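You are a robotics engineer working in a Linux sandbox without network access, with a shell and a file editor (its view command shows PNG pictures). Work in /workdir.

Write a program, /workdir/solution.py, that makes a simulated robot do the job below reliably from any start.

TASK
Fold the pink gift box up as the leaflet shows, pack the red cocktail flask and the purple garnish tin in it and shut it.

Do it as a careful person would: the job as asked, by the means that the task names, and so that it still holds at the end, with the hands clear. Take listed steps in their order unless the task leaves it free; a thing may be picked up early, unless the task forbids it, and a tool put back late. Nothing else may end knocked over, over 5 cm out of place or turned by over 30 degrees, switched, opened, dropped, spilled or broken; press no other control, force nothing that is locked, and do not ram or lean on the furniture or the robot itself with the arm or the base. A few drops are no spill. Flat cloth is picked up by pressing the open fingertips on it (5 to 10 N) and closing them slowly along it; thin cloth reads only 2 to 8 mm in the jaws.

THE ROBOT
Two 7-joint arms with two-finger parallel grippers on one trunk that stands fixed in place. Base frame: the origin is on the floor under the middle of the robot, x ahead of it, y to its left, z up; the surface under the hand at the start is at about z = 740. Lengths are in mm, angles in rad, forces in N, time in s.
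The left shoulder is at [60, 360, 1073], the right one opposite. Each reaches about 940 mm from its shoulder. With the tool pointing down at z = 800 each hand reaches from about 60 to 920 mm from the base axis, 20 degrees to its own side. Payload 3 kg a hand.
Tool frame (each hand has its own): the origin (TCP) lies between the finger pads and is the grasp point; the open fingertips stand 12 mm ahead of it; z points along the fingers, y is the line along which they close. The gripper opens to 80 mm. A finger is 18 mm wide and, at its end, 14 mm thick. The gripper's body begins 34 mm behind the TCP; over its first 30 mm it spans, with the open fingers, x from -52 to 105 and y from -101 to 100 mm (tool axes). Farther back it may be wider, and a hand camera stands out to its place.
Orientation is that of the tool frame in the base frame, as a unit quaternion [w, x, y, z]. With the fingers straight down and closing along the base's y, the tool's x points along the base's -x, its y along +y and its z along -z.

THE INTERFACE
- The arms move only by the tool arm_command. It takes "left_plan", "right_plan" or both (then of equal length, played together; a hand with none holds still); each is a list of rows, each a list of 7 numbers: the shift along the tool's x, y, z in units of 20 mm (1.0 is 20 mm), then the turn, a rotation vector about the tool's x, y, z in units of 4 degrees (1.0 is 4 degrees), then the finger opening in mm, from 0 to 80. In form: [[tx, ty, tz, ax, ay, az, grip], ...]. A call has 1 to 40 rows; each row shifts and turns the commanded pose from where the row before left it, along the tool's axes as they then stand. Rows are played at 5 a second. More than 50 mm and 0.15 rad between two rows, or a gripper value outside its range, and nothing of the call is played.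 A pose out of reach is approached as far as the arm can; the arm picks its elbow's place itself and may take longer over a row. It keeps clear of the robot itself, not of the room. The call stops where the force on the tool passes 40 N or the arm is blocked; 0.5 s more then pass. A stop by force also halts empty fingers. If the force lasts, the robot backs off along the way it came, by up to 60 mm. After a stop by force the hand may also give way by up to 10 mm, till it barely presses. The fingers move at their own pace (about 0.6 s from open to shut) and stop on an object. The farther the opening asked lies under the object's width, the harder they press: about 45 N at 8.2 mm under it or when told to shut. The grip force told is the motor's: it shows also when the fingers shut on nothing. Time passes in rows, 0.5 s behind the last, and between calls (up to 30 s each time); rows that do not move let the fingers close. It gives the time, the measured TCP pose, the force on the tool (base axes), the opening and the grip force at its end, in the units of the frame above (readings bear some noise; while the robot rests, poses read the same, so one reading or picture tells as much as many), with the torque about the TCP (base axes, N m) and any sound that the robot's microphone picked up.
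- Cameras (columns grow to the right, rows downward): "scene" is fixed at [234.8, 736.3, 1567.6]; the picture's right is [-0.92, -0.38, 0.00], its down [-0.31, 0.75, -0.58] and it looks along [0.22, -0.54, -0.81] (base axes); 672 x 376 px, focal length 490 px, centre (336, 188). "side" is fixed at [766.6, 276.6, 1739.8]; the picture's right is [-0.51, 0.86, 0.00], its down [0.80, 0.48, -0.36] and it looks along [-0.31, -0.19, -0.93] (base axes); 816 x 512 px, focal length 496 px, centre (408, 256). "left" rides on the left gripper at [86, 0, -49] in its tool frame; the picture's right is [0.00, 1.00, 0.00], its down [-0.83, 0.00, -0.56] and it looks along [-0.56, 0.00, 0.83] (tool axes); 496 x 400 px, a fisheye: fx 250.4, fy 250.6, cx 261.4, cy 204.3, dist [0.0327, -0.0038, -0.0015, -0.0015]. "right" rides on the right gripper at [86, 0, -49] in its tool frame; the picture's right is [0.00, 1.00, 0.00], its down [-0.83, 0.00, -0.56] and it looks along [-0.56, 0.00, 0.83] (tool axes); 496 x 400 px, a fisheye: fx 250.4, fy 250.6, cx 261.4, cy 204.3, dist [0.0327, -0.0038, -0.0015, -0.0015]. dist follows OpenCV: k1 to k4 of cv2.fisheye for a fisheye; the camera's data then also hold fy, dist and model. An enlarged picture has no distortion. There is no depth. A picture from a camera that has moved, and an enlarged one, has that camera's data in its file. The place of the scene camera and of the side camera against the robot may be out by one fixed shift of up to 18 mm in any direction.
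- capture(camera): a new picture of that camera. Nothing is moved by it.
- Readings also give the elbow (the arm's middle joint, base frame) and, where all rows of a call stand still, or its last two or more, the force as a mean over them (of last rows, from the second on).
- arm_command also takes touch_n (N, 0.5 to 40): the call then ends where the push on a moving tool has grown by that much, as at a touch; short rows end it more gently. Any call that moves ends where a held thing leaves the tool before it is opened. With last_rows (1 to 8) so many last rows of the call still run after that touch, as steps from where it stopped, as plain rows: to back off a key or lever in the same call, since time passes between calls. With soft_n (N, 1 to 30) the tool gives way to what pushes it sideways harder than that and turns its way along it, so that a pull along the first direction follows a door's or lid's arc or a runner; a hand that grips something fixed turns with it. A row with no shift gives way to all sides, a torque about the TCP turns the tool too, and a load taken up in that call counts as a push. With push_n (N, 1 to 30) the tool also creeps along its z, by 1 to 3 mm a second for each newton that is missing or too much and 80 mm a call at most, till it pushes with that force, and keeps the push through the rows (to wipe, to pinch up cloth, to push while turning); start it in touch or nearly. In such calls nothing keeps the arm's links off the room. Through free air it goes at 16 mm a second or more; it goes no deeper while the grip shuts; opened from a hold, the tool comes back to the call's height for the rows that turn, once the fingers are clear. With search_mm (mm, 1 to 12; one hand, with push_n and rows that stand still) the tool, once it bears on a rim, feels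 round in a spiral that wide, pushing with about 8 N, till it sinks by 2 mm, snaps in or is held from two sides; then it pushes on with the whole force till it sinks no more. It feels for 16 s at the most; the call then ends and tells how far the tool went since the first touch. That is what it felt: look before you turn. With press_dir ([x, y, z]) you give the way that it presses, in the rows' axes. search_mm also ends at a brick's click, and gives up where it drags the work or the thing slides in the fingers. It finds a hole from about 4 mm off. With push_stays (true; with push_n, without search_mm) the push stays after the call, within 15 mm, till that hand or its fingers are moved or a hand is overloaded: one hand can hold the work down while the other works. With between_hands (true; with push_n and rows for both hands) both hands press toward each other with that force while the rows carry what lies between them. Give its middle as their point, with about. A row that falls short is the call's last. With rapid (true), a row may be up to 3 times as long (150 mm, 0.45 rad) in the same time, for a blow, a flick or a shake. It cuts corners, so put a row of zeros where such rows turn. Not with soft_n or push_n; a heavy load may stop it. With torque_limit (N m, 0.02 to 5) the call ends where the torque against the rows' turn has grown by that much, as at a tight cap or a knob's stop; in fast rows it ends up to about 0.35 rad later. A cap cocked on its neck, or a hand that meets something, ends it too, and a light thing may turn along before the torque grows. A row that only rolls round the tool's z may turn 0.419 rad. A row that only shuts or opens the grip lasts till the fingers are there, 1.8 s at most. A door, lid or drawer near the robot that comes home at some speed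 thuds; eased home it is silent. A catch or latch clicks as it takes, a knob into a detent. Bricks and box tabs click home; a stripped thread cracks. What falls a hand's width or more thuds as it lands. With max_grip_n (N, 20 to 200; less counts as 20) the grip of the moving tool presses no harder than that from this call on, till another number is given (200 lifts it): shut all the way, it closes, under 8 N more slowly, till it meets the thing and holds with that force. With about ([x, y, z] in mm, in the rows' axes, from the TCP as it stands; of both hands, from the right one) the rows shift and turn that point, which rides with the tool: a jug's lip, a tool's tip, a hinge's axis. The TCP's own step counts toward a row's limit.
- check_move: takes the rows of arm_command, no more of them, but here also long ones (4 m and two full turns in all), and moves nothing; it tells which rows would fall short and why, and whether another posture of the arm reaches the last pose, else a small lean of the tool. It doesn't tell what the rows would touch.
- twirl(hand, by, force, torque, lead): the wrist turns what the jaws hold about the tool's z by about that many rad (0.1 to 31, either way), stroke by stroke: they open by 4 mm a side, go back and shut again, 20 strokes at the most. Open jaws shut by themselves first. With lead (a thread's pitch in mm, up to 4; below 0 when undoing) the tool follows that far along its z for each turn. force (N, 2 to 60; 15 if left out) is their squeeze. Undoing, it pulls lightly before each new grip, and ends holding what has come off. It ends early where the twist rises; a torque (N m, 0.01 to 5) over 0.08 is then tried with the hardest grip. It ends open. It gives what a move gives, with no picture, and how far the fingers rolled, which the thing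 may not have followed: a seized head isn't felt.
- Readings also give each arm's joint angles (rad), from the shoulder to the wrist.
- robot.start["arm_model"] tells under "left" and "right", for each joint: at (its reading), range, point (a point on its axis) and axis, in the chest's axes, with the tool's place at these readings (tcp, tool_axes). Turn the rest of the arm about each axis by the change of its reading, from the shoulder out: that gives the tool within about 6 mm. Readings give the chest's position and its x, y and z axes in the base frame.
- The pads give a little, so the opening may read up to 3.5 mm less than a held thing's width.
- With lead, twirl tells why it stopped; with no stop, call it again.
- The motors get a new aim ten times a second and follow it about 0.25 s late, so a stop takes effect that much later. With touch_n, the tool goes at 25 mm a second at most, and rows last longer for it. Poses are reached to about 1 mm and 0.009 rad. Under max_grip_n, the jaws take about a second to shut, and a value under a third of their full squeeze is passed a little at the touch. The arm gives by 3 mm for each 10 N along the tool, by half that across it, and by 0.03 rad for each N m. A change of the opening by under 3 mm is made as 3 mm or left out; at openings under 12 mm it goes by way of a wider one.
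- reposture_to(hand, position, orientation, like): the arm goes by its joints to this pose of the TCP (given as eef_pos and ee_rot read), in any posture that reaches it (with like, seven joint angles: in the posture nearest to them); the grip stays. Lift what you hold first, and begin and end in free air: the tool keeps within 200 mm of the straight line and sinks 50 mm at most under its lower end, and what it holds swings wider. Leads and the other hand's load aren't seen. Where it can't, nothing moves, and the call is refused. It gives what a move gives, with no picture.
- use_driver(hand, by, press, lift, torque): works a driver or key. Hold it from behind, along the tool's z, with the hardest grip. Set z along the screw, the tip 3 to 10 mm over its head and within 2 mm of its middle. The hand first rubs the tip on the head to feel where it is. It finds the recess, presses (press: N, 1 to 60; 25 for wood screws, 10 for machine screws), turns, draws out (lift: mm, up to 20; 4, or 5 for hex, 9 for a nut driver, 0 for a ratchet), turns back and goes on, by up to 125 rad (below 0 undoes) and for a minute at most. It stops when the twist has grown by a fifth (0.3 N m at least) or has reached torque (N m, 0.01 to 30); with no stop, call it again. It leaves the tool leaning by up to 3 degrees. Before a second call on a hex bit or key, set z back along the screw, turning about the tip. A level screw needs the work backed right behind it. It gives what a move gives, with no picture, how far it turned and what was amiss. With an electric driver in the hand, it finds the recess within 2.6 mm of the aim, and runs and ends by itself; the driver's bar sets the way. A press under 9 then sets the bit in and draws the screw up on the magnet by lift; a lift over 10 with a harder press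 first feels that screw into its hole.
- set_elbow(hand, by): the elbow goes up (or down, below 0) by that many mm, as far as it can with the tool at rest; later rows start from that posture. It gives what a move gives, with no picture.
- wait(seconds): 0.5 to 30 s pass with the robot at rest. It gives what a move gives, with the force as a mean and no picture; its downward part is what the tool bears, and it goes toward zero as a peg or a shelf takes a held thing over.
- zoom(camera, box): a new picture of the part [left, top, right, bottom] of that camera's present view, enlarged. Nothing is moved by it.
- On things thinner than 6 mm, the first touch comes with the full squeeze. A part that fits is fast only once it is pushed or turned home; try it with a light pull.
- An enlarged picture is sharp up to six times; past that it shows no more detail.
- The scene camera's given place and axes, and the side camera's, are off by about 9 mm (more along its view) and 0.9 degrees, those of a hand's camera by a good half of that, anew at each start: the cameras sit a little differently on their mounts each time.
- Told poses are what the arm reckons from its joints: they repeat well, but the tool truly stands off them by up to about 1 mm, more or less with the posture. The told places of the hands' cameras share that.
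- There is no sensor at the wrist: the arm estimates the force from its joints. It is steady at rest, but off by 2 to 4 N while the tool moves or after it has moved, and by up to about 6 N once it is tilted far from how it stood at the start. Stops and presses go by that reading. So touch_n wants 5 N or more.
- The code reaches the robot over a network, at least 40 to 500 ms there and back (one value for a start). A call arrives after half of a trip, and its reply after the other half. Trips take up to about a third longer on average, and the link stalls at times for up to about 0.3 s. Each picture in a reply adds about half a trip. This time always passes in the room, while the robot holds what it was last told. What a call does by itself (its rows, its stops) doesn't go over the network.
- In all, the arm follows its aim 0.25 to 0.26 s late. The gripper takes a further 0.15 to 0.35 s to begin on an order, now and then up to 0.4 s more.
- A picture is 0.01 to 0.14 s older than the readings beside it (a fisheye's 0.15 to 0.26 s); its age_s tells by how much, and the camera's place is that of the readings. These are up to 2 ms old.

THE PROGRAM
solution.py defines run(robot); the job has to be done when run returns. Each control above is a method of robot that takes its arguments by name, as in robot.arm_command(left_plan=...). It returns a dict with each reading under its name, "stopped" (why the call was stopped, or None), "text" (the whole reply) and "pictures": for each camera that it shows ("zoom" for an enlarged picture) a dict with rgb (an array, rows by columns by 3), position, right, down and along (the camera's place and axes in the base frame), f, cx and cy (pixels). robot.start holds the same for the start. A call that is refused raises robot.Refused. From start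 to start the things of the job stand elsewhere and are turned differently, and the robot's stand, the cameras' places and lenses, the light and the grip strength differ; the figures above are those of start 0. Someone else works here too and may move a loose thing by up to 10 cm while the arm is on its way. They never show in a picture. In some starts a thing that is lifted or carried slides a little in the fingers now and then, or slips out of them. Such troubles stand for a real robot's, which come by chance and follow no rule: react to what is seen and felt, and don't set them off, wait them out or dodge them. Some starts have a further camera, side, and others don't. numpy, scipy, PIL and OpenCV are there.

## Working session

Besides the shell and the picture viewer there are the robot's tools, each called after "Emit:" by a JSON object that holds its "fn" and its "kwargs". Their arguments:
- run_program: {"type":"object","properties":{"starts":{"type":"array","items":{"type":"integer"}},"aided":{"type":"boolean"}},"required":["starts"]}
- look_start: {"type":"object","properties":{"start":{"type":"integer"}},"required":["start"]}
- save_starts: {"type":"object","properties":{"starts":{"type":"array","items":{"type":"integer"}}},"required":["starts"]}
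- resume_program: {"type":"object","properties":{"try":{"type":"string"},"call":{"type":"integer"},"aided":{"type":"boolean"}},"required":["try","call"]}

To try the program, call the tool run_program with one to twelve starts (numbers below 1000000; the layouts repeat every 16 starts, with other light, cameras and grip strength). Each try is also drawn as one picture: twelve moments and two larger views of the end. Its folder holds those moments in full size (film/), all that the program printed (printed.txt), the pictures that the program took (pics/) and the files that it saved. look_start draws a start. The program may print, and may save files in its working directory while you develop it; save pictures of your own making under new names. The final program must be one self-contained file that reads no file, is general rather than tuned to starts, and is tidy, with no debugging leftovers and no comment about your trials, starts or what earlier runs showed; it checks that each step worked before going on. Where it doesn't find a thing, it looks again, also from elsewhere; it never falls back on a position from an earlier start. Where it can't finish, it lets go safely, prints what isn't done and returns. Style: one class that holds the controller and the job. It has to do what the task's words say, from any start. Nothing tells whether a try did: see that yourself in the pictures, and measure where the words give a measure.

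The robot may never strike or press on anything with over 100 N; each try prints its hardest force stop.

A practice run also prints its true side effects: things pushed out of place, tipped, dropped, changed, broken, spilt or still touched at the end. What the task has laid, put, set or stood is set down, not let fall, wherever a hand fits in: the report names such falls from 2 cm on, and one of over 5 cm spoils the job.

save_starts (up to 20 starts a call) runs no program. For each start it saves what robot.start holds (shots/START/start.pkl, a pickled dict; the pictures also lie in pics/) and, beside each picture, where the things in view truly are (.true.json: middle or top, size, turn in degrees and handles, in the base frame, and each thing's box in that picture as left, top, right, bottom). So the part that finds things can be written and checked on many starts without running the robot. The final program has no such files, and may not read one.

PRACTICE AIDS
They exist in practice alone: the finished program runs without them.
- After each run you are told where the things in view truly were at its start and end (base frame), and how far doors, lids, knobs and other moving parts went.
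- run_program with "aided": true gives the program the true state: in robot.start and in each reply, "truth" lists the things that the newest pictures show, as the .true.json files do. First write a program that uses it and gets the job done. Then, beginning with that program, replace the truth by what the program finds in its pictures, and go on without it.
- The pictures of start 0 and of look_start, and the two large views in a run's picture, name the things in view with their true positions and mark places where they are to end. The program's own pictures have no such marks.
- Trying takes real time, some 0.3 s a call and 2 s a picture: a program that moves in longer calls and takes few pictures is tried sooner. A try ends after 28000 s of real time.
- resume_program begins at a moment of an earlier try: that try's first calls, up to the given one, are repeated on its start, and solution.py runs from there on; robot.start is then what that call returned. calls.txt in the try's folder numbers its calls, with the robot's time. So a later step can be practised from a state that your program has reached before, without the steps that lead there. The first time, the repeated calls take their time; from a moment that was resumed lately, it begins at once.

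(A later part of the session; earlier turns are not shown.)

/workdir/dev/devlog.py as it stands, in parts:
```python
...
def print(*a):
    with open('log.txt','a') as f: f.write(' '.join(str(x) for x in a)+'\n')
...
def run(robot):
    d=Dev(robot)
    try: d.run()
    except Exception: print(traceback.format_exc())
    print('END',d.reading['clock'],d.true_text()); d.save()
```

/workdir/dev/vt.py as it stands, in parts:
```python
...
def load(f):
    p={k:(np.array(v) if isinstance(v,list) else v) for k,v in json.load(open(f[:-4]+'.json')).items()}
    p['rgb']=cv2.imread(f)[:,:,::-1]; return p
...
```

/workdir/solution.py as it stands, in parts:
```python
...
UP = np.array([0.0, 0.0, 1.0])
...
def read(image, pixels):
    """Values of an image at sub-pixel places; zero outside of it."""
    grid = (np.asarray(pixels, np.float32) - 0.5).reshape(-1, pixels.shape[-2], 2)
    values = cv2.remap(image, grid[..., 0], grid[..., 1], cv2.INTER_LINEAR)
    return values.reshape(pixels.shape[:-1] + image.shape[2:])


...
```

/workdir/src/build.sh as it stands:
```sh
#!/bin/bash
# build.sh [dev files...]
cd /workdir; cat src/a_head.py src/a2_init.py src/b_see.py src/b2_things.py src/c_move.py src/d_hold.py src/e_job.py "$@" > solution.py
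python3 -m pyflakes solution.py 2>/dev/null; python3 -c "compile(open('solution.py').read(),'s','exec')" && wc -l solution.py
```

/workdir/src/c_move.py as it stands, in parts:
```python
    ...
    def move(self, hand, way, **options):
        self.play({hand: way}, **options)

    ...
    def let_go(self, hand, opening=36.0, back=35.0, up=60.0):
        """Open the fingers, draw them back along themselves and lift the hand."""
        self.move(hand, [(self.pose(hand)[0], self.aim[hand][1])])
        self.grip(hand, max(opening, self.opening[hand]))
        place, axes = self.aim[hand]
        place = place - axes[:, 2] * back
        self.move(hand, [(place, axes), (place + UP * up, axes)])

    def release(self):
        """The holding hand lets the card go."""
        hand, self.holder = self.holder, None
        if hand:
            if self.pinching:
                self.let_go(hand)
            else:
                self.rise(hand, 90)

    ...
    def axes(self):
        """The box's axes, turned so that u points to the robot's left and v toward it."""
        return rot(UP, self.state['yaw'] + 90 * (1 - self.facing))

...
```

Emit:
{"fn": "run_program", "kwargs": {"starts": [32,35,39,41], "aided": true}}

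```text
start 32: the program ran to its end; ended at 632 s after 378 calls; force stops 0; side effects: none; picture: runs/045_start32/film.png
truly, at the start (base frame, mm): pink gift box middle [458.0, 306.0, 741.0], turned -176.0 degrees; red cocktail flask middle [666.0, -131.0, 749.0], turned -35.0 degrees; pink gift box inside top [458.0, 304.0, 743.0], turned -176.0 degrees; purple garnish tin middle [408.0, -93.0, 748.0], turned 162.0 degrees; pink gift box lid flap middle [481.0, -3.0, 741.0], turned to 0.0 degrees (shut 90.0, open 0.0); pink gift box left lid wing middle [567.0, 99.0, 741.0], turned to 0.0 degrees (shut 90.0, open 0.0); pink gift box lid middle [474.0, 95.0, 741.0], turned to 0.0 degrees (shut 90.0, open 0.0); pink gift box front wall middle [450.0, 414.0, 741.0], turned to -0.0 degrees (shut 90.0, open 0.0); pink gift box right front ear middle [348.0, 406.0, 741.0], turned to -0.0 degrees (shut 90.0, open 0.0); pink gift box wall top middle [448.0, 444.0, 741.0], turned to -0.0 degrees (shut 90.0, open 0.0); pink gift box inner wall middle [446.0, 473.0, 741.0], turned to -0.0 degrees (shut 90.0, open 0.0); pink gift box right side middle [355.0, 298.0, 741.0], turned to -0.0 degrees (shut 90.0, open 0.0); pink gift box left front ear middle [553.0, 421.0, 741.0], turned to -0.0 degrees (shut 90.0, open 0.0); pink gift box right lid wing middle [382.0, 85.0, 741.0], turned to 0.0 degrees (shut 90.0, open 0.0); pink gift box left back ear middle [569.0, 207.0, 741.0], turned to 0.0 degrees (shut 90.0, open 0.0); pink gift box left side middle [561.0, 314.0, 741.0], turned to -0.0 degrees (shut 90.0, open 0.0)
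truly, at the end (base frame, mm): pink gift box middle [451.0, 142.0, 741.0], turned 179.0 degrees; red cocktail flask middle [666.0, -131.0, 749.0], turned -35.0 degrees; pink gift box inside top [451.0, 141.0, 743.0], turned 179.0 degrees; purple garnish tin middle [559.0, -225.0, 748.0], turned 161.0 degrees; pink gift box lid flap middle [447.0, -167.0, 742.0], turned to 0.3 degrees (shut 90.0, open 0.0); pink gift box lid middle [448.0, -69.0, 741.0], turned to 0.0 degrees (shut 90.0, open 0.0); pink gift box right lid wing middle [356.0, -71.0, 742.0], turned to 0.0 degrees (shut 90.0, open 0.0); pink gift box left lid wing middle [541.0, -73.0, 742.0], turned to 0.2 degrees (shut 90.0, open 0.0); pink gift box right back ear middle [393.0, 54.0, 774.0], turned to 69.6 degrees (shut 90.0, open 0.0); pink gift box wall top middle [452.0, 257.0, 787.0], turned to 33.9 degrees (shut 90.0, open 0.0); pink gift box left back ear middle [503.0, 59.0, 773.0], turned to 81.3 degrees (shut 90.0, open 0.0); pink gift box inner wall middle [452.0, 233.0, 800.0], turned to 72.7 degrees (shut 90.0, open 0.0); pink gift box back wall middle [450.0, 34.0, 741.0], turned to -0.0 degrees (shut 90.0, open 0.0); pink gift box front wall middle [452.0, 240.0, 763.0], turned to 52.0 degrees (shut 90.0, open 0.0); red oak chip tin middle [445.0, 770.0, 763.0], turned -90.0 degrees; pink gift box right front ear middle [397.0, 223.0, 775.0], turned to 85.1 degrees (shut 90.0, open 0.0)
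truly, parts that move: pink gift box lid flap turns from 90 (shut) to 0 (open) degrees: 0 at the start, 0 to 0.3 on the way, 0.3 at the end; pink gift box left lid wing turns from 90 (shut) to 0 (open) degrees: 0 at the start, 0 to 0.2 on the way, 0.2 at the end; pink gift box lid turns from 90 (shut) to 0 (open) degrees: 0 at the start, -2.1 to 2.4 on the way, 0 at the end; pink gift box front wall turns from 90 (shut) to 0 (open) degrees: -0 at the start, -1.1 to 91.3 on the way, 52 at the end; pink gift box right front ear turns from 90 (shut) to 0 (open) degrees: -0 at the start, -0 to 144 on the way, 85.1 at the end; pink gift box wall top turns from 90 (shut) to 0 (open) degrees: -0 at the start, -0.1 to 97.6 on the way, 33.9 at the end; pink gift box inner wall turns from 90 (shut) to 0 (open) degrees: -0 at the start, -0.1 to 129.9 on the way, 72.7 at the end; pink gift box right side turns from 90 (shut) to 0 (open) degrees: -0 at the start, -0 to 126.5 on the way, 75.3 at the end

start 35: the program ran to its end; ended at 610 s after 412 calls; force stops 3, the hardest at 52 N; side effects: none; picture: runs/045_start35/film.png
truly, at the start (base frame, mm): pink gift box middle [649.0, 300.0, 741.0], turned 17.0 degrees; red cocktail flask middle [631.0, -22.0, 749.0], turned 77.0 degrees; pink gift box inside top [649.0, 301.0, 743.0], turned 17.0 degrees; purple garnish tin middle [865.0, 46.0, 748.0], turned 150.0 degrees; pink gift box left lid wing middle [497.0, 477.0, 741.0], turned to 0.0 degrees (shut 90.0, open 0.0); pink gift box left back ear middle [519.0, 372.0, 741.0], turned to 0.0 degrees (shut 90.0, open 0.0); pink gift box lid middle [586.0, 501.0, 741.0], turned to 0.0 degrees (shut 90.0, open 0.0); pink gift box back wall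 middle [617.0, 403.0, 741.0], turned to -0.0 degrees (shut 90.0, open 0.0); pink gift box left side middle [551.0, 269.0, 741.0], turned to -0.0 degrees (shut 90.0, open 0.0); pink gift box lid flap middle [557.0, 595.0, 741.0], turned to 0.0 degrees (shut 90.0, open 0.0); pink gift box right lid wing middle [673.0, 532.0, 741.0], turned to 0.0 degrees (shut 90.0, open 0.0); pink gift box right back ear middle [715.0, 433.0, 741.0], turned to 0.0 degrees (shut 90.0, open 0.0); pink gift box left front ear middle [583.0, 166.0, 741.0], turned to -0.0 degrees (shut 90.0, open 0.0); pink gift box right side middle [748.0, 331.0, 741.0], turned to -0.0 degrees (shut 90.0, open 0.0); pink gift box front wall middle [682.0, 196.0, 741.0], turned to -0.0 degrees (shut 90.0, open 0.0)
truly, at the end (base frame, mm): pink gift box middle [518.0, 279.0, 741.0], turned -178.0 degrees; red cocktail flask middle [757.0, -67.0, 749.0], turned 77.0 degrees; pink gift box inside top [518.0, 278.0, 743.0], turned -178.0 degrees; purple garnish tin middle [865.0, 46.0, 748.0], turned 150.0 degrees; pink gift box inner wall middle [514.0, 386.0, 807.0], turned to 61.2 degrees (shut 90.0, open 0.0); pink gift box wall top middle [514.0, 400.0, 782.0], turned to 18.1 degrees (shut 90.0, open 0.0); pink gift box right front ear middle [462.0, 359.0, 773.0], turned to 83.1 degrees (shut 90.0, open 0.0); pink gift box front wall middle [515.0, 380.0, 760.0], turned to 45.3 degrees (shut 90.0, open 0.0); pink gift box left front ear middle [571.0, 363.0, 775.0], turned to 82.5 degrees (shut 90.0, open 0.0); pink gift box lid flap middle [530.0, -29.0, 765.0], turned to 0.4 degrees (shut 90.0, open 0.0); pink gift box right side middle [437.0, 276.0, 768.0], turned to 79.0 degrees (shut 90.0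, open 0.0); pink gift box right lid wing middle [434.0, 62.0, 756.0], turned to 1.3 degrees (shut 90.0, open 0.0); pink gift box left side middle [602.0, 283.0, 767.0], turned to 74.6 degrees (shut 90.0, open 0.0); pink gift box lid middle [526.0, 69.0, 755.0], turned to -0.8 degrees (shut 90.0, open 0.0); pink gift box right back ear middle [468.0, 197.0, 773.0], turned to 84.5 degrees (shut 90.0, open 0.0); pink gift box left lid wing middle [619.0, 69.0, 756.0], turned to 0.1 degrees (shut 90.0, open 0.0)
truly, parts that move: pink gift box left lid wing turns from 90 (shut) to 0 (open) degrees: 0 at the start, 0 to 0.1 on the way, 0.1 at the end; pink gift box left back ear turns from 90 (shut) to 0 (open) degrees: 0 at the start, 0 to 142.2 on the way, 82.6 at the end; pink gift box lid turns from 90 (shut) to 0 (open) degrees: 0 at the start, -1 to 3.6 on the way, -0.8 at the end; pink gift box back wall turns from 90 (shut) to 0 (open) degrees: -0 at the start, -1.7 to 27.5 on the way, 6.6 at the end; pink gift box left side turns from 90 (shut) to 0 (open) degrees: -0 at the start, -0 to 126.5 on the way, 74.6 at the end; pink gift box lid flap turns from 90 (shut) to 0 (open) degrees: 0 at the start, 0 to 0.4 on the way, 0.4 at the end; pink gift box right lid wing turns from 90 (shut) to 0 (open) degrees: 0 at the start, 0 to 1.5 on the way, 1.3 at the end; pink gift box right back ear turns from 90 (shut) to 0 (open) degrees: 0 at the start, 0 to 145.3 on the way, 84.5 at the end

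start 39: the program ran to its end; ended at 559 s after 361 calls; force stops 1, the hardest at 40 N; side effects: none; picture: runs/045_start39/film.png
truly, at the start (base frame, mm): pink gift box middle [638.0, 234.0, 741.0], turned 161.0 degrees; red cocktail flask middle [784.0, -68.0, 749.0], turned -30.0 degrees; pink gift box inside top [638.0, 232.0, 743.0], turned 161.0 degrees; purple garnish tin middle [594.0, -173.0, 748.0], turned -81.0 degrees; pink gift box right side middle [540.0, 266.0, 741.0], turned to -0.0 degrees (shut 90.0, open 0.0); pink gift box right back ear middle [506.0, 164.0, 741.0], turned to 0.0 degrees (shut 90.0, open 0.0); pink gift box back wall middle [604.0, 131.0, 741.0], turned to -0.0 degrees (shut 90.0, open 0.0); pink gift box right front ear middle [575.0, 368.0, 741.0], turned to -0.0 degrees (shut 90.0, open 0.0); pink gift box right lid wing middle [482.0, 59.0, 741.0], turned to 0.0 degrees (shut 90.0, open 0.0); pink gift box front wall middle [673.0, 336.0, 741.0], turned to -0.0 degrees (shut 90.0, open 0.0); pink gift box lid middle [571.0, 33.0, 741.0], turned to -0.0 degrees (shut 90.0, open 0.0); pink gift box wall top middle [682.0, 365.0, 741.0], turned to -0.0 degrees (shut 90.0, open 0.0); pink gift box lid flap middle [540.0, -60.0, 741.0], turned to 0.0 degrees (shut 90.0, open 0.0); pink gift box left side middle [736.0, 201.0, 741.0], turned to -0.0 degrees (shut 90.0, open 0.0); pink gift box left back ear middle [702.0, 99.0, 741.0], turned to 0.0 degrees (shut 90.0, open 0.0); pink gift box inner wall middle [691.0, 393.0, 741.0], turned to -0.0 degrees (shut 90.0, open 0.0)
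truly, at the end (base frame, mm): pink gift box middle [597.0, 177.0, 741.0], turned 179.0 degrees; red cocktail flask middle [792.0, -90.0, 749.0], turned -30.0 degrees; pink gift box inside top [597.0, 175.0, 743.0], turned 179.0 degrees; purple garnish tin middle [738.0, -176.0, 748.0], turned -81.0 degrees; pink gift box lid flap middle [593.0, -132.0, 760.0], turned to 0.6 degrees (shut 90.0, open 0.0); pink gift box right lid wing middle [502.0, -36.0, 753.0], turned to 1.3 degrees (shut 90.0, open 0.0); pink gift box inner wall middle [598.0, 282.0, 809.0], turned to 80.3 degrees (shut 90.0, open 0.0); pink gift box lid middle [594.0, -34.0, 752.0], turned to -0.8 degrees (shut 90.0, open 0.0); pink gift box wall top middle [598.0, 295.0, 785.0], turned to -5.6 degrees (shut 90.0, open 0.0); pink gift box right front ear middle [543.0, 259.0, 775.0], turned to 84.4 degrees (shut 90.0, open 0.0); pink gift box front wall middle [598.0, 275.0, 762.0], turned to 50.5 degrees (shut 90.0, open 0.0); pink gift box right back ear middle [541.0, 98.0, 775.0], turned to 87.1 degrees (shut 90.0, open 0.0); pink gift box left lid wing middle [687.0, -38.0, 752.0], turned to 0.1 degrees (shut 90.0, open 0.0); pink gift box back wall middle [596.0, 69.0, 744.0], turned to 5.2 degrees (shut 90.0, open 0.0); pink gift box left front ear middle [651.0, 258.0, 773.0], turned to 82.2 degrees (shut 90.0, open 0.0); pink gift box right side middle [514.0, 178.0, 767.0], turned to 75.1 degrees (shut 90.0, open 0.0)
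truly, parts that move: pink gift box right side turns from 90 (shut) to 0 (open) degrees: -0 at the start, -0 to 127.2 on the way, 75.1 at the end; pink gift box right back ear turns from 90 (shut) to 0 (open) degrees: 0 at the start, 0 to 149 on the way, 87.1 at the end; pink gift box back wall turns from 90 (shut) to 0 (open) degrees: -0 at the start, -0.8 to 26.9 on the way, 5.2 at the end; pink gift box right front ear turns from 90 (shut) to 0 (open) degrees: -0 at the start, -0 to 143.5 on the way, 84.4 at the end; pink gift box right lid wing turns from 90 (shut) to 0 (open) degrees: 0 at the start, 0 to 2 on the way, 1.3 at the end; pink gift box front wall turns from 90 (shut) to 0 (open) degrees: -0 at the start, -0.9 to 91.3 on the way, 50.5 at the end; pink gift box lid turns from 90 (shut) to 0 (open) degrees: -0 at the start, -0.8 to 4.4 on the way, -0.8 at the end; pink gift box wall top turns from 90 (shut) to 0 (open) degrees: -0 at the start, -28 to 97.8 on the way, -5.6 at the end

start 41: the program ran to its end; ended at 495 s after 308 calls; force stops 1, the hardest at 41 N; side effects: none; picture: runs/045_start41/film.png
truly, at the start (base frame, mm): pink gift box middle [596.0, 134.0, 741.0], turned 168.0 degrees; red cocktail flask middle [683.0, -238.0, 749.0], turned 111.0 degrees; pink gift box inside top [596.0, 132.0, 743.0], turned 168.0 degrees; purple garnish tin middle [574.0, -295.0, 748.0], turned -170.0 degrees; pink gift box lid flap middle [530.0, -168.0, 741.0], turned to 0.0 degrees (shut 90.0, open 0.0); pink gift box right side middle [495.0, 156.0, 741.0], turned to -0.0 degrees (shut 90.0, open 0.0); pink gift box front wall middle [619.0, 240.0, 741.0], turned to -0.0 degrees (shut 90.0, open 0.0); pink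 gift box right front ear middle [518.0, 261.0, 741.0], turned to -0.0 degrees (shut 90.0, open 0.0); pink gift box wall top middle [625.0, 269.0, 741.0], turned to -0.0 degrees (shut 90.0, open 0.0); pink gift box back wall middle [573.0, 28.0, 741.0], turned to -0.0 degrees (shut 90.0, open 0.0); pink gift box left side middle [697.0, 112.0, 741.0], turned to -0.0 degrees (shut 90.0, open 0.0); pink gift box right back ear middle [472.0, 51.0, 741.0], turned to 0.0 degrees (shut 90.0, open 0.0); pink gift box left lid wing middle [641.0, -95.0, 741.0], turned to 0.0 degrees (shut 90.0, open 0.0); pink gift box lid middle [551.0, -72.0, 741.0], turned to -0.0 degrees (shut 90.0, open 0.0); pink gift box inner wall middle [632.0, 298.0, 741.0], turned to -0.0 degrees (shut 90.0, open 0.0); pink gift box left front ear middle [719.0, 217.0, 741.0], turned to -0.0 degrees (shut 90.0, open 0.0)
truly, at the end (base frame, mm): pink gift box middle [521.0, 267.0, 741.0], turned -178.0 degrees; red cocktail flask middle [683.0, -238.0, 749.0], turned 111.0 degrees; pink gift box inside top [521.0, 265.0, 743.0], turned -178.0 degrees; purple garnish tin middle [574.0, -295.0, 748.0], turned -170.0 degrees; pink gift box inner wall middle [518.0, 367.0, 804.0], turned to 84.7 degrees (shut 90.0, open 0.0); pink gift box wall top middle [517.0, 385.0, 785.0], turned to 5.6 degrees (shut 90.0, open 0.0); pink gift box right front ear middle [463.0, 347.0, 775.0], turned to 82.8 degrees (shut 90.0, open 0.0); pink gift box front wall middle [518.0, 366.0, 762.0], turned to 49.4 degrees (shut 90.0, open 0.0); pink gift box lid flap middle [531.0, -41.0, 763.0], turned to 1.0 degrees (shut 90.0, open 0.0); pink gift box left front ear middle [572.0, 351.0, 773.0], turned to 82.6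 degrees (shut 90.0, open 0.0); red oak chip tin middle [545.0, 670.0, 763.0], turned -90.0 degrees; pink gift box right lid wing middle [435.0, 50.0, 755.0], turned to 1.1 degrees (shut 90.0, open 0.0); pink gift box right side middle [437.0, 264.0, 767.0], turned to 74.9 degrees (shut 90.0, open 0.0); pink gift box lid middle [528.0, 56.0, 754.0], turned to -1.1 degrees (shut 90.0, open 0.0); blue almond dish middle [650.0, 665.0, 754.0], turned -90.0 degrees; pink gift box left side middle [603.0, 270.0, 768.0], turned to 78.1 degrees (shut 90.0, open 0.0)
truly, parts that move: pink gift box lid flap turns from 90 (shut) to 0 (open) degrees: 0 at the start, 0 to 1 on the way, 1 at the end; pink gift box right side turns from 90 (shut) to 0 (open) degrees: -0 at the start, -0 to 126.8 on the way, 74.9 at the end; pink gift box front wall turns from 90 (shut) to 0 (open) degrees: -0 at the start, -1.3 to 91.2 on the way, 49.4 at the end; pink gift box right front ear turns from 90 (shut) to 0 (open) degrees: -0 at the start, -0 to 140.4 on the way, 82.8 at the end; pink gift box wall top turns from 90 (shut) to 0 (open) degrees: -0 at the start, -34.3 to 97.3 on the way, 5.6 at the end; pink gift box back wall turns from 90 (shut) to 0 (open) degrees: -0 at the start, -0.7 to 29.4 on the way, 4.5 at the end; pink gift box left side turns from 90 (shut) to 0 (open) degrees: -0 at the start, -0 to 131.8 on the way, 78.1 at the end; pink gift box right back ear turns from 90 (shut) to 0 (open) degrees: 0 at the start, 0 to 144.1 on the way, 68.5 at the end
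```

```bash
cd /workdir; for s in 32 41; do echo "--- $s"; awk '/lock the front/{f=1} f' runs/045_start$s/log.txt | cut -c1-170 | head -22; done
```

```text
--- 32
== #243 lock the front wall
  NOTE #251 squeeze/roll_front: stopped in row 4 (left hand): the held thing left the tool; the commanded pose is now the measured one
  NOTE #255 let_go/release: right hand out of reach, approached as far as the arm can: row 2 (row 2: the arm would meet the other arm; short by 11.0 mm and 0.0 rad)
lock the front wall: a pose is out of reach
[461] #269 find_box l n354 0.98 (451,175,90) e[-2.6  0.8  0.5] fr52/52 in55/28 s+78/75
[467] #272 clamp l n74 0.94 (450,175,89) e[-3.7  0.2 -0.3] in55/28 s+78/75
[473] #276 pinch_side r n91 0.79 (452,176,90) e[-1.2  1.4 -0. ] in56/28 s+79/75
[479] #281 clamp l n72 0.89 (451,176,90) e[-2.7  0.5 -0.3] in56/28
  NOTE #291 let_go/release: right hand out of reach, approached as far as the arm can: row 2 (row 2: the arm would meet the other arm; short by 18.0 mm and 0.0 rad)
lock the front wall: a pose is out of reach
[519] #305 find_box l n355 0.98 (450,171,90) e[-1.3  1.3  0.5] fr42/42 ri55/26 in55/68 s+76/75 be+86/69
[524] #308 clamp l n74 0.97 (449,171,89) e[-2.5  1.7 -0.2] ri55/26 in55/68 s+77/75 be+86/69
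[530] #312 pinch_side r n104 0.88 (450,171,90) e[-1.6  1.8 -0.1] ri48/26 in48/68 s+97/75 be+86/69
[536] #317 clamp l n67 0.96 (449,169,90) e[-2.1 -0.5 -0.3] ri48/26 in48/68 be+86/69
  NOTE #324 squeeze/roll_front: stopped in row 5 (left hand): the held thing left the tool; the commanded pose is now the measured one
  NOTE #328 let_go/release: right hand out of reach, approached as far as the arm can: row 2 (row 2: the arm would meet the other arm; short by 16.0 mm and 0.0 rad)
lock the front wall: a pose is out of reach
[574] #341 find_box l n340 0.99 (449,148,90) e[-2.3  1.2  0.4] fr53/52 ri55/33 in55/73 s+78 be+86/70
[581] #345 clamp l n79 0.98 (447,147,90) e[-3.3  0.4  0. ] ri55/33 in55/73 s+78/75 be+86/70
[587] #349 pinch_side r n93 0.82 (449,148,90) e[-1.8  1.8  0. ] ri54/33 in54/73 s+96/75 be+86/70
[593] #354 clamp l n82 0.98 (448,147,90) e[-2.3  0.1 -0.3] ri54/33 in54/73 be+86/70
  NOTE #362 let_go/release: stopped in row 1 (left hand): the held thing left the tool; the commanded pose is now the measured one
--- 41
== #209 lock the front wall
  NOTE #217 squeeze/roll_front: stopped in row 4 (left hand): the held thing left the tool; the commanded pose is now the measured one
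  NOTE #221 let_go/release: right hand out of reach, approached as far as the arm can: row 3 (row 3: the arm would meet the other arm; short by 25.0 mm and 0.0 rad)
lock the front wall: a pose is out of reach
[388] #234 find_box l n305 0.84 (552,159,90) e[ 1.3  0.5 -0.1] fr51/52 in55/29 s+76/75
[394] #238 clamp l n74 0.94 (551,160,90) e[ 0.6  1.4 -0. ] in55/29 s+76/75
[399] #242 pinch_side r n136 0.84 (551,160,90) e[ 0.7  1.6 -0. ] in56/29 s+75/75
[405] #247 clamp l n61 0.78 (552,159,90) e[0.3 1.4 0.4] in56/29
  NOTE #252 squeeze/roll_front: stopped in row 3 (left hand): the force on the tool passed its limit at 41 N (the readings are from after the stop); the commanded pose is
lock the front wall: stopped in row 3 (left hand): the force on the tool passed its limit at 41 N (the readings are from after the stop); the commanded pose is now the me
[432] #266 find_box l n252 0.67 FAILED T(533,217,90) fr49 ri-6 in85 s+75 fe+83 be+84 s-78 fe-83
[432] #266 find_box l n253 0.68 FAILED T(533,217,90) fr49 ri-6 in85 s+75 fe+83 be+84 s-78 fe-83
[436] #269 find_box l n209 0.62 FAILED T(533,217,90) fr49 ri-6 in85 ba6 s+75 fe+83 be+84 s-78 fe-83 be-83
[436] #269 find_box l n209 0.62 FAILED T(533,217,90) fr49 ri-6 in85 ba6 s+75 fe+83 be+84 s-78 fe-83 be-83
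[441] #272 find_box l n272 0.74 (533,218,91) e[-0.3  1.3  0.5] fr46/49 ri54/-6 in54/85 ba0/6 s+77
[447] #276 clamp l n67 0.91 (532,218,90) e[-1.5  1.  -0.4] ri54/-6 in54/85 s+78/75
[453] #280 pinch_side r n97 0.71 (534,218,90) e[0.7 1.4 0.2] ri54/-6 in54/85 ba0/6 s+75/75
[459] #285 clamp l n61 0.86 (534,219,90) e[-0.3  1.3 -0. ] ri54/-6 in54/84 ba0/6
  NOTE #294 let_go/release: right hand out of reach, approached as far as the arm can: row 3 (row 3: the arm would meet the other arm; short by 30.0 mm and 0.0 rad)
lock the front wall: a pose is out of reach
  NOTE #302 travel/park: stopped in row 16 (left hand): the held thing left the tool; the commanded pose is now the measured one
Stopped: stopped in row 16 (left hand): the held thing left the tool; the commanded pose is now the measured one. Not done: the front wall, the back wall and the lid, pac
```

```bash
cd /workdir; python3 dev/trace.py 045_start41 209 223 -c | cut -c1-170; python3 dev/trace.py 045_start41 247 254 | cut -c1-170; echo; python3 dev/trace.py 045_start32 281 290 | cut -c1-170;  python3 dev/trace.py 045_start32 318 327 | cut -c1-170
```

```text
#211 353 roll_front/travel l[217.3   0.8  46.1] F[ 0 -1 -1] g55.0 c185 hand-hand T(549,177,89) fr50 s+90 fe+87 be+84 s-75 fe-83 be-83 
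#212 356 fold_front/roll_front l[122.5  -0.4  60.5] F[1 1 0] g55.0 c96 hand-hand fr87 ri4 fe+90 fe-89 
#213 359 fold_front/roll_front l[105.5  -1.8  56.9] F[ 8 -4 -1] g54.1 d[ 4.3 -1.7 -0.1] c80 hand-hand T(550,175,89) fr91 ri26 in10 fe+109 fe-96 
#214 362 fold_front/roll_front l[71.9 -1.8 46.7] F[ 8  3 15] g55.0 d[ 3.2 -1.8  5.1] c48 hand-hand T(551,174,88) ri73 in18 fe+106 s-87 fe-107 
#215 363 roll_front/squeeze l[59.3 -1.3 36. ] F[ 1 -1  6] g40.3 d[ 0.4 -1.3  2. ] c26 hand-hand ri80 in37 s+91 fe+100 s-89 fe-96 
#216 366 roll_front/squeeze l[61.2 -1.  26.3] F[ 3 -2  5] g34.6 d[ 1.6 -0.9  0.9] c20 hand-hand fr90 ri97 in38 s+90 fe+90 s-90 fe-92 
#217 367 roll_front/squeeze l[64.2 -0.7 20. ] F[ 2 -1  6] g27.8 c16 hand-hand T(551,174,89) in54 fe-90 stopped in row 4 (left hand): the held thing left the tool; the com
#218 369 roll_front/squeeze l[64.3 -1.  20. ] F[0 0 1] g27.5 c16 hand-hand  
#219 369 release/let_go r[-48.7  75.2  34.3] F[ 0  1 -3] g2.6 d[-1.3 -1.8  2.3] c17 hand-hand T(551,173,89) 
#220 371 let_go/grip r[-48.   74.8  35.3] F[ 0  0 -1] g35.5 d[-0.7 -2.1  3.3] c17 hand-hand in55 
#221 372 release/let_go r[-60.5  75.2 103.1] F[-1  1  0] g35.5 d[ -1.2  -1.7 -21.8] c10 motor-l7  
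#222 373 stand_clear/let_go l[63.9  0.1 19.4] F[ 0 -1 -1] g27.5 c10 motor-l7  
#223 374 let_go/grip l[63.8 -0.2 19.9] F[ 0 -1  1] g36.5 c10 motor-l7 T(551,175,90) fr88 ri95 in48 
#249 409 roll_front/travel l[115.5  -0.   57.3] F[ 0  0 -1] g80.0 T(552,158,89) fr50 ri59 in30 s+90 fe+87 be+84 s-78 fe-82 be-83 
#250 412 fold_front/roll_front l[49.  -0.1 56.4] F[ 2 -2 -1] g80.0 fr84 ri50 in28 fe+89 s-77 fe-97 
#251 414 roll_front/squeeze l[60.1 -2.1 46.4] F[ 2  4 29] g50.6 d[ 0.9 -2.  12.5] T(553,154,89) fr79 ri-9 in108 s-79 fe-87 
#252 415 roll_front/squeeze l[60.5 -2.9 42.8] F[ 2 -1  0] g49.0 d[ 0.9 -2.8 17.4] T(554,155,89) fr80 ri-12 in116 s-82 fe-88 stopped in row 3 (left hand): the force on the
#253 416 stand_clear/let_go l[60.  -3.  41.4] F[2 0 0] g48.6 T(554,154,89) ri-15 in119 
#254 417 let_go/grip l[60.2 -3.2 41.8] F[ 2  0 -1] g48.3 fr79 ri-16 in120 

#282 481 travel/straighten l[209.8  22.2 140.2] F[-1 -2 -2] g79.8 T(453,176,90) fr52 ri57 in28 s+90 fe+87 be+85 s-79 fe-82 be-82 
#284 486 roll_front/travel l[116.3   0.5  56.2] F[-3  1  1] g79.8 T(453,175,90) fr50 ri61 in30 
#285 488 fold_front/roll_front l[48.  -0.3 57.7] F[ 0 -1 -1] g80.0 fr86 ri50 in27 fe+89 s-78 fe-100 
#286 491 roll_front/squeeze l[59.3 -1.5 41. ] F[ 3  2 23] g54.5 d[ 0.  -1.4  7.1] T(453,173,89) fr79 ri28 in74 s-80 fe-87 
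#287 492 roll_front/squeeze l[58.6 -1.8 35.5] F[ 0  2 33] g50.9 d[-1.2 -1.7 10.2] fr82 ri6 in102 s-82 fe-88 
#288 495 roll_front/squeeze l[61.3 -1.9 21.7] F[-10   1  14] g45.3 d[-2.8 -1.8  2.8] T(454,175,90) fr84 ri14 in111 s-86 fe-89 
#289 496 release/let_go r[-45.4  73.6  32.8] F[ 0 -1  6] g2.8 T(453,175,90) in112 s-87 
#290 498 let_go/grip r[-46.2  73.3  32.3] F[1 0 4] g35.8 T(453,174,90) fr86 ri12 in121 s+88 s-88 
#318 538 travel/straighten l[212.8  20.9 139.7] F[-2  0 -1] g79.5 T(451,170,90) fr43 ri26 in68 s+90 fe+86 be+69 s-79 fe-81 be-82 
#320 542 roll_front/travel l[115.7   0.4  57.7] F[-2  0 -2] g79.5  
#321 545 fold_front/roll_front l[48.6 -0.9 57.2] F[ 2 -2  1] g79.9 fr87 ri25 in65 fe+89 s-78 fe-99 
#322 547 roll_front/squeeze l[58.1 -3.3 44.4] F[-5  2 33] g44.3 d[-0.8 -3.2 10.4] T(452,166,89) fr91 ri5 in101 fe+102 s-81 fe-94 
#323 549 roll_front/squeeze l[61.6 -2.  27.8] F[ 6 -2 11] g36.2 d[ 1.9 -1.9  2.4] fr90 ri35 in100 fe+91 s-84 fe-92 
#324 551 roll_front/squeeze l[66.7 -2.1 19.5] F[ 5  1 12] g21.7 d[ 2.7 -2.1  0.6] T(452,164,88) fr89 ri49 in111 fe+90 s-86 fe-90 stopped in row 5 (left hand): the held th
#325 553 roll_front/squeeze l[63.9 -0.3 19.7] F[ 6 -2  0] g30.2 T(451,165,89) in101 
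#326 554 release/let_go r[-48.9  74.8  36.7] F[-3 -1 -1] g2.8 d[-1.5 -0.2  3.5] T(451,163,89) ri50 s+89 
#327 556 let_go/grip r[-49.2  74.7  38.3] F[-1 -1  0] g35.8 d[-1.9 -0.3  5.1] T(451,163,90) s+86 
```

```bash
cd /workdir; python3 - <<'E'
p='src/c_move.py'; s=open(p).read()
old=s[s.index("        place, axes = self.aim[hand]\n        place = place - axes[:, 2] * back"):s.index("    def release(self):")]
new='''        place, axes = self.aim[hand]
        place = place - axes[:, 2] * back
        outward = self.axes[:, 0] * -(axes[:, 2] @ self.axes[:, 0])     # the way it leans, from the other hand
        self.move(hand, [(place, axes), (place + (UP + 2 * outward) * up, axes)])

'''
s=s.replace(old,new).replace('"""Open the fingers, draw them back along themselves and lift the hand."""','"""Open the fingers, draw them back along themselves and lift the hand away."""')
open(p,'w').write(s)
E
cat > dev/snap.py <<'E'
# snap.py RUN [n] [UPTO] : list snaps, or build solution.py that goes on from snap n; prints the call number for resume_program
import sys,pickle,glob,base64,subprocess,re
d=glob.glob(f'/workdir/runs/{sys.argv[1]}*')[0]; looks,snaps,rec=pickle.load(open(d+'/dev.pkl','rb'))
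if len(sys.argv)<3:
    for n,(st,what,_) in snaps.items(): print(n,st,what,[round(r['r']['clock'],1) for r in rec if r['n']<=n][-1:])
    sys.exit()
n=int(sys.argv[2]); st,what,b=snaps[n]
open('/tmp/snap.py','w').write(f"SNAP={base64.b64encode(b)!r}; FROM={st}; UPTO={sys.argv[3] if len(sys.argv)>3 else 99}\n")
subprocess.run(['/workdir/src/build.sh','dev/devlog.py','/tmp/snap.py'])
t=[r['r']['clock'] for r in rec if r['n']<=n][-1]; print(d,what,'last move at',t)
L=open(d+'/calls.txt').read().splitlines()
for l in L:
    m=re.findall(r'[\d.]+',l)
    if len(m)>1 and t-0.5<float(m[1])<t+4: print(l[:100])
E
head -3 runs/045_start41/calls.txt; python3 dev/snap.py 045_start41 209
```

```text
1 0.1 s check_move
2 3.5 s arm_command
3 3.6 s check_move
1562 solution.py
/workdir/runs/045_start41 lock the front wall last move at 348.5
208 348.5 s arm_command
209 348.6 s capture
210 348.9 s check_move
```

Emit:
{"fn": "resume_program", "kwargs": {"try": "045_start41", "call": 209, "aided": true}}

```text
start 41: the program ran to its end; ended at 742 s after 225 calls; force stops 0; side effects: none; picture: runs/046_start41/film.png
truly, at the start (base frame, mm): pink gift box middle [596.0, 134.0, 741.0], turned 168.0 degrees; red cocktail flask middle [683.0, -238.0, 749.0], turned 111.0 degrees; pink gift box inside top [596.0, 132.0, 743.0], turned 168.0 degrees; purple garnish tin middle [574.0, -295.0, 748.0], turned -170.0 degrees; pink gift box lid flap middle [530.0, -168.0, 741.0], turned to 0.0 degrees (shut 90.0, open 0.0); pink gift box right side middle [495.0, 156.0, 741.0], turned to -0.0 degrees (shut 90.0, open 0.0); pink gift box front wall middle [619.0, 240.0, 741.0], turned to -0.0 degrees (shut 90.0, open 0.0); pink gift box right front ear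 middle [518.0, 261.0, 741.0], turned to -0.0 degrees (shut 90.0, open 0.0); pink gift box wall top middle [625.0, 269.0, 741.0], turned to -0.0 degrees (shut 90.0, open 0.0); pink gift box back wall middle [573.0, 28.0, 741.0], turned to -0.0 degrees (shut 90.0, open 0.0); pink gift box left side middle [697.0, 112.0, 741.0], turned to -0.0 degrees (shut 90.0, open 0.0); pink gift box right back ear middle [472.0, 51.0, 741.0], turned to 0.0 degrees (shut 90.0, open 0.0); pink gift box left lid wing middle [641.0, -95.0, 741.0], turned to 0.0 degrees (shut 90.0, open 0.0); pink gift box lid middle [551.0, -72.0, 741.0], turned to -0.0 degrees (shut 90.0, open 0.0); pink gift box inner wall middle [632.0, 298.0, 741.0], turned to -0.0 degrees (shut 90.0, open 0.0); pink gift box left front ear middle [719.0, 217.0, 741.0], turned to -0.0 degrees (shut 90.0, open 0.0)
truly, at the end (base frame, mm): pink gift box middle [557.0, 191.0, 741.0], turned -179.0 degrees; red cocktail flask middle [555.0, 212.0, 752.0], turned 91.0 degrees; pink gift box inside top [557.0, 189.0, 743.0], turned -179.0 degrees; purple garnish tin middle [557.0, 155.0, 751.0], turned 100.0 degrees; red oak chip tin middle [545.0, 670.0, 763.0], turned -90.0 degrees; pink gift box wall top middle [555.0, 270.0, 795.0], turned to 81.3 degrees (shut 90.0, open 0.0); pink gift box right front ear middle [508.0, 269.0, 768.0], turned to 89.6 degrees (shut 90.0, open 0.0); pink gift box front wall middle [555.0, 273.0, 768.0], turned to 89.5 degrees (shut 90.0, open 0.0); pink gift box lid flap middle [556.0, 262.0, 773.0], turned to 88.8 degrees (shut 90.0, open 0.0); pink gift box inner wall middle [556.0, 266.0, 769.0], turned to 97.8 degrees (shut 90.0, open 0.0); blue almond dish middle [650.0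, 665.0, 754.0], turned -90.0 degrees; pink gift box left front ear middle [603.0, 271.0, 768.0], turned to 89.6 degrees (shut 90.0, open 0.0); pink gift box right back ear middle [511.0, 112.0, 768.0], turned to 89.5 degrees (shut 90.0, open 0.0); oak smoker top middle [542.0, 763.0, 759.0], turned -90.0 degrees; pink gift box back wall middle [559.0, 109.0, 768.0], turned to 88.7 degrees (shut 90.0, open 0.0); pink gift box right lid wing middle [485.0, 187.0, 774.0], turned to 88.8 degrees (shut 90.0, open 0.0)
truly, parts that move: pink gift box lid flap turns from 90 (shut) to 0 (open) degrees: 0 at the start, 0 to 99.6 on the way, 88.8 at the end; pink gift box right side turns from 90 (shut) to 0 (open) degrees: -0 at the start, -0 to 126.8 on the way, 90.1 at the end; pink gift box front wall turns from 90 (shut) to 0 (open) degrees: -0 at the start, -1.3 to 91.2 on the way, 89.5 at the end; pink gift box right front ear turns from 90 (shut) to 0 (open) degrees: -0 at the start, -0 to 140.4 on the way, 89.6 at the end; pink gift box wall top turns from 90 (shut) to 0 (open) degrees: -0 at the start, -0.2 to 97.4 on the way, 81.3 at the end; pink gift box back wall turns from 90 (shut) to 0 (open) degrees: -0 at the start, -0.4 to 90.5 on the way, 88.7 at the end; pink gift box left side turns from 90 (shut) to 0 (open) degrees: -0 at the start, -0 to 131.8 on the way, 89.2 at the end; pink gift box right back ear turns from 90 (shut) to 0 (open) degrees: 0 at the start, 0 to 144.1 on the way, 89.5 at the end
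```

```bash
cd /workdir; cat runs/046_start41/log.txt | cut -c1-150
```

```text
== #209 lock the front wall
  NOTE #217 squeeze/roll_front: stopped in row 3 (left hand): the held thing left the tool; the commanded pose is now the measured one
  NOTE #226 squeeze/roll_front: stopped in row 5 (left hand): the held thing left the tool; the commanded pose is now the measured one
  NOTE #228 squeeze/roll_front: stopped in row 4 (left hand): the held thing left the tool; the commanded pose is now the measured one
  NOTE #231 squeeze/roll_front: heard: click, click
[396] #237 roll_front l n71 1.00 (553,179,89) e[ 0.6  2.1 -0. ] fr90/90 ri90/81 in90/98
== #237 make room
[404] #242 flask (array([ 686.4, -237.5]), 201) ([683.0, -238.0, 749.0], 201.0, 0)
[404] #243 tin (array([ 576., -294.]), 360) ([574.0, -295.0, 748.0], -80.0, 0)
== #243 crease a wing
[408] #246 crease_wing r n148 0.99 (553,176,89) e[ 0.8 -0.4  0. ] ri90/81 in90/98
[412] #249 press l n94 1.00 (554,179,89) e[ 1.3  2.  -0. ] ri90/81 in90/98
[420] #254 crease_wing r n131 0.97 (553,176,90) e[ 0.5 -0.4  0.1] ri90/81 in90/98
[459] #266 crease_wing r n169 0.97 (547,176,93) e[0.5 0.1 0. ] ri90/81 in90/98 w+90/89 w-1/0
== #266 crease a wing
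[459] #267 crease_wing r n162 0.95 (547,176,93) e[0.5 0.1 0. ] ri90/81 in90/98
[463] #271 press l n89 1.00 (547,178,93) e[ 0.6  1.9 -0.1] ri90/81 in90/98
[470] #276 crease_wing r n126 0.99 (547,176,93) e[ 0.8  0.1 -0.1] ri90/81 in90/98
[512] #288 crease_wing r n122 0.87 (552,174,90) e[ 1.4 -0.3 -0.1] ri90/81 in90/98 w+90/89 w-89/88
== #288 crease the flap
[512] #289 crease_flap r n119 0.89 (552,174,90) e[ 1.3 -0.3 -0.1] ri90/81 in90/98
[516] #293 press l n75 1.00 (552,176,90) e[ 1.1  1.4 -0. ] ri90/81 in90/98
[523] #298 crease_flap r n86 0.73 (563,174,89) e[12.8 -0.2 -1.6] ri90/81 in90/98
[547] #311 crease_flap r n192 0.96 (552,177,90) e[ 1.  -0.5 -0.1] ri90/81 in90/98 fl50/49
== #311 raise the back wall
[558] #317 clamp r n168 0.99 (552,178,90) e[ 1.   0.8 -0. ] ri90/81 in90/98 s+89
[560] #320 pinch_side l n93 0.81 (553,178,90) e[1.2 0.8 0. ] ri90/81 in90/98 s+94/89
[566] #325 clamp r n162 0.99 (555,178,90) e[0.5 1.1 0.1] ri90/81 in90/98
[602] #341 raise_back r n238 1.00 (556,179,90) e[1.4 1.2 0.1] ri90/81 in90/98 ba39/39 fl28/29
== #341 pack the flask
[609] #348 pack l n73 1.00 (555,179,90) e[ 0.5  1.9 -0.1] ri90/81 in90/98
[614] #353 flask (array([ 685. , -236.7]), 201) ([683.0, -238.0, 749.0], 201.0, 0)
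[626] #361 deliver l n72 1.00 (555,179,90) e[ 0.4  1.9 -0.3] ri90/81 in90/98
[636] #368 flask (array([559.5, 203. ]), 180) ([553.0, 202.0, 752.0], 180.0, 0)
== #368 pack the tin
[636] #370 pack l n74 0.99 (555,183,90) e[ 0.6  2.1 -0.2] ri90/81 in90/98
[641] #374 tin (array([ 576., -293.]), 180) ([574.0, -295.0, 748.0], -80.0, 0)
[653] #382 deliver l n74 0.99 (555,183,90) e[ 0.6  2.1 -0.2] ri90/81 in90/98
[662] #389 tin (array([557., 143.]), 315) ([555.0, 146.0, 751.0], 190.0, 0)
== #389 shut the lid
[668] #393 clamp r n260 0.97 (556,182,90) e[ 1.5  1.2 -0.2] ri90/81 in90/98 s+90/90
[671] #396 pinch_side l n155 0.99 (556,182,91) e[1.6 0.8 0.6] ri90/81 in90/98 s+90/90
[676] #401 clamp r n241 0.96 (558,184,91) e[1.1 1.4 0.1] ri90/81 in90/98
[697] #412 shut_lid l n98 0.99 (557,191,91) e[0.4 3.4 0.1] ri90/81 in90/98 fl30/29
[729] #425 shut_lid r n176 0.98 (558,192,91) e[ 1.4  1.  -0.2] ri90/81 in90/98 ba89/89 li92/91
The box is folded, packed and shut.
END 741.5 T(557,191,91) fr90 ri81 in98 ba89 fl89 w+89 fe+90 be+90 fe-90
```

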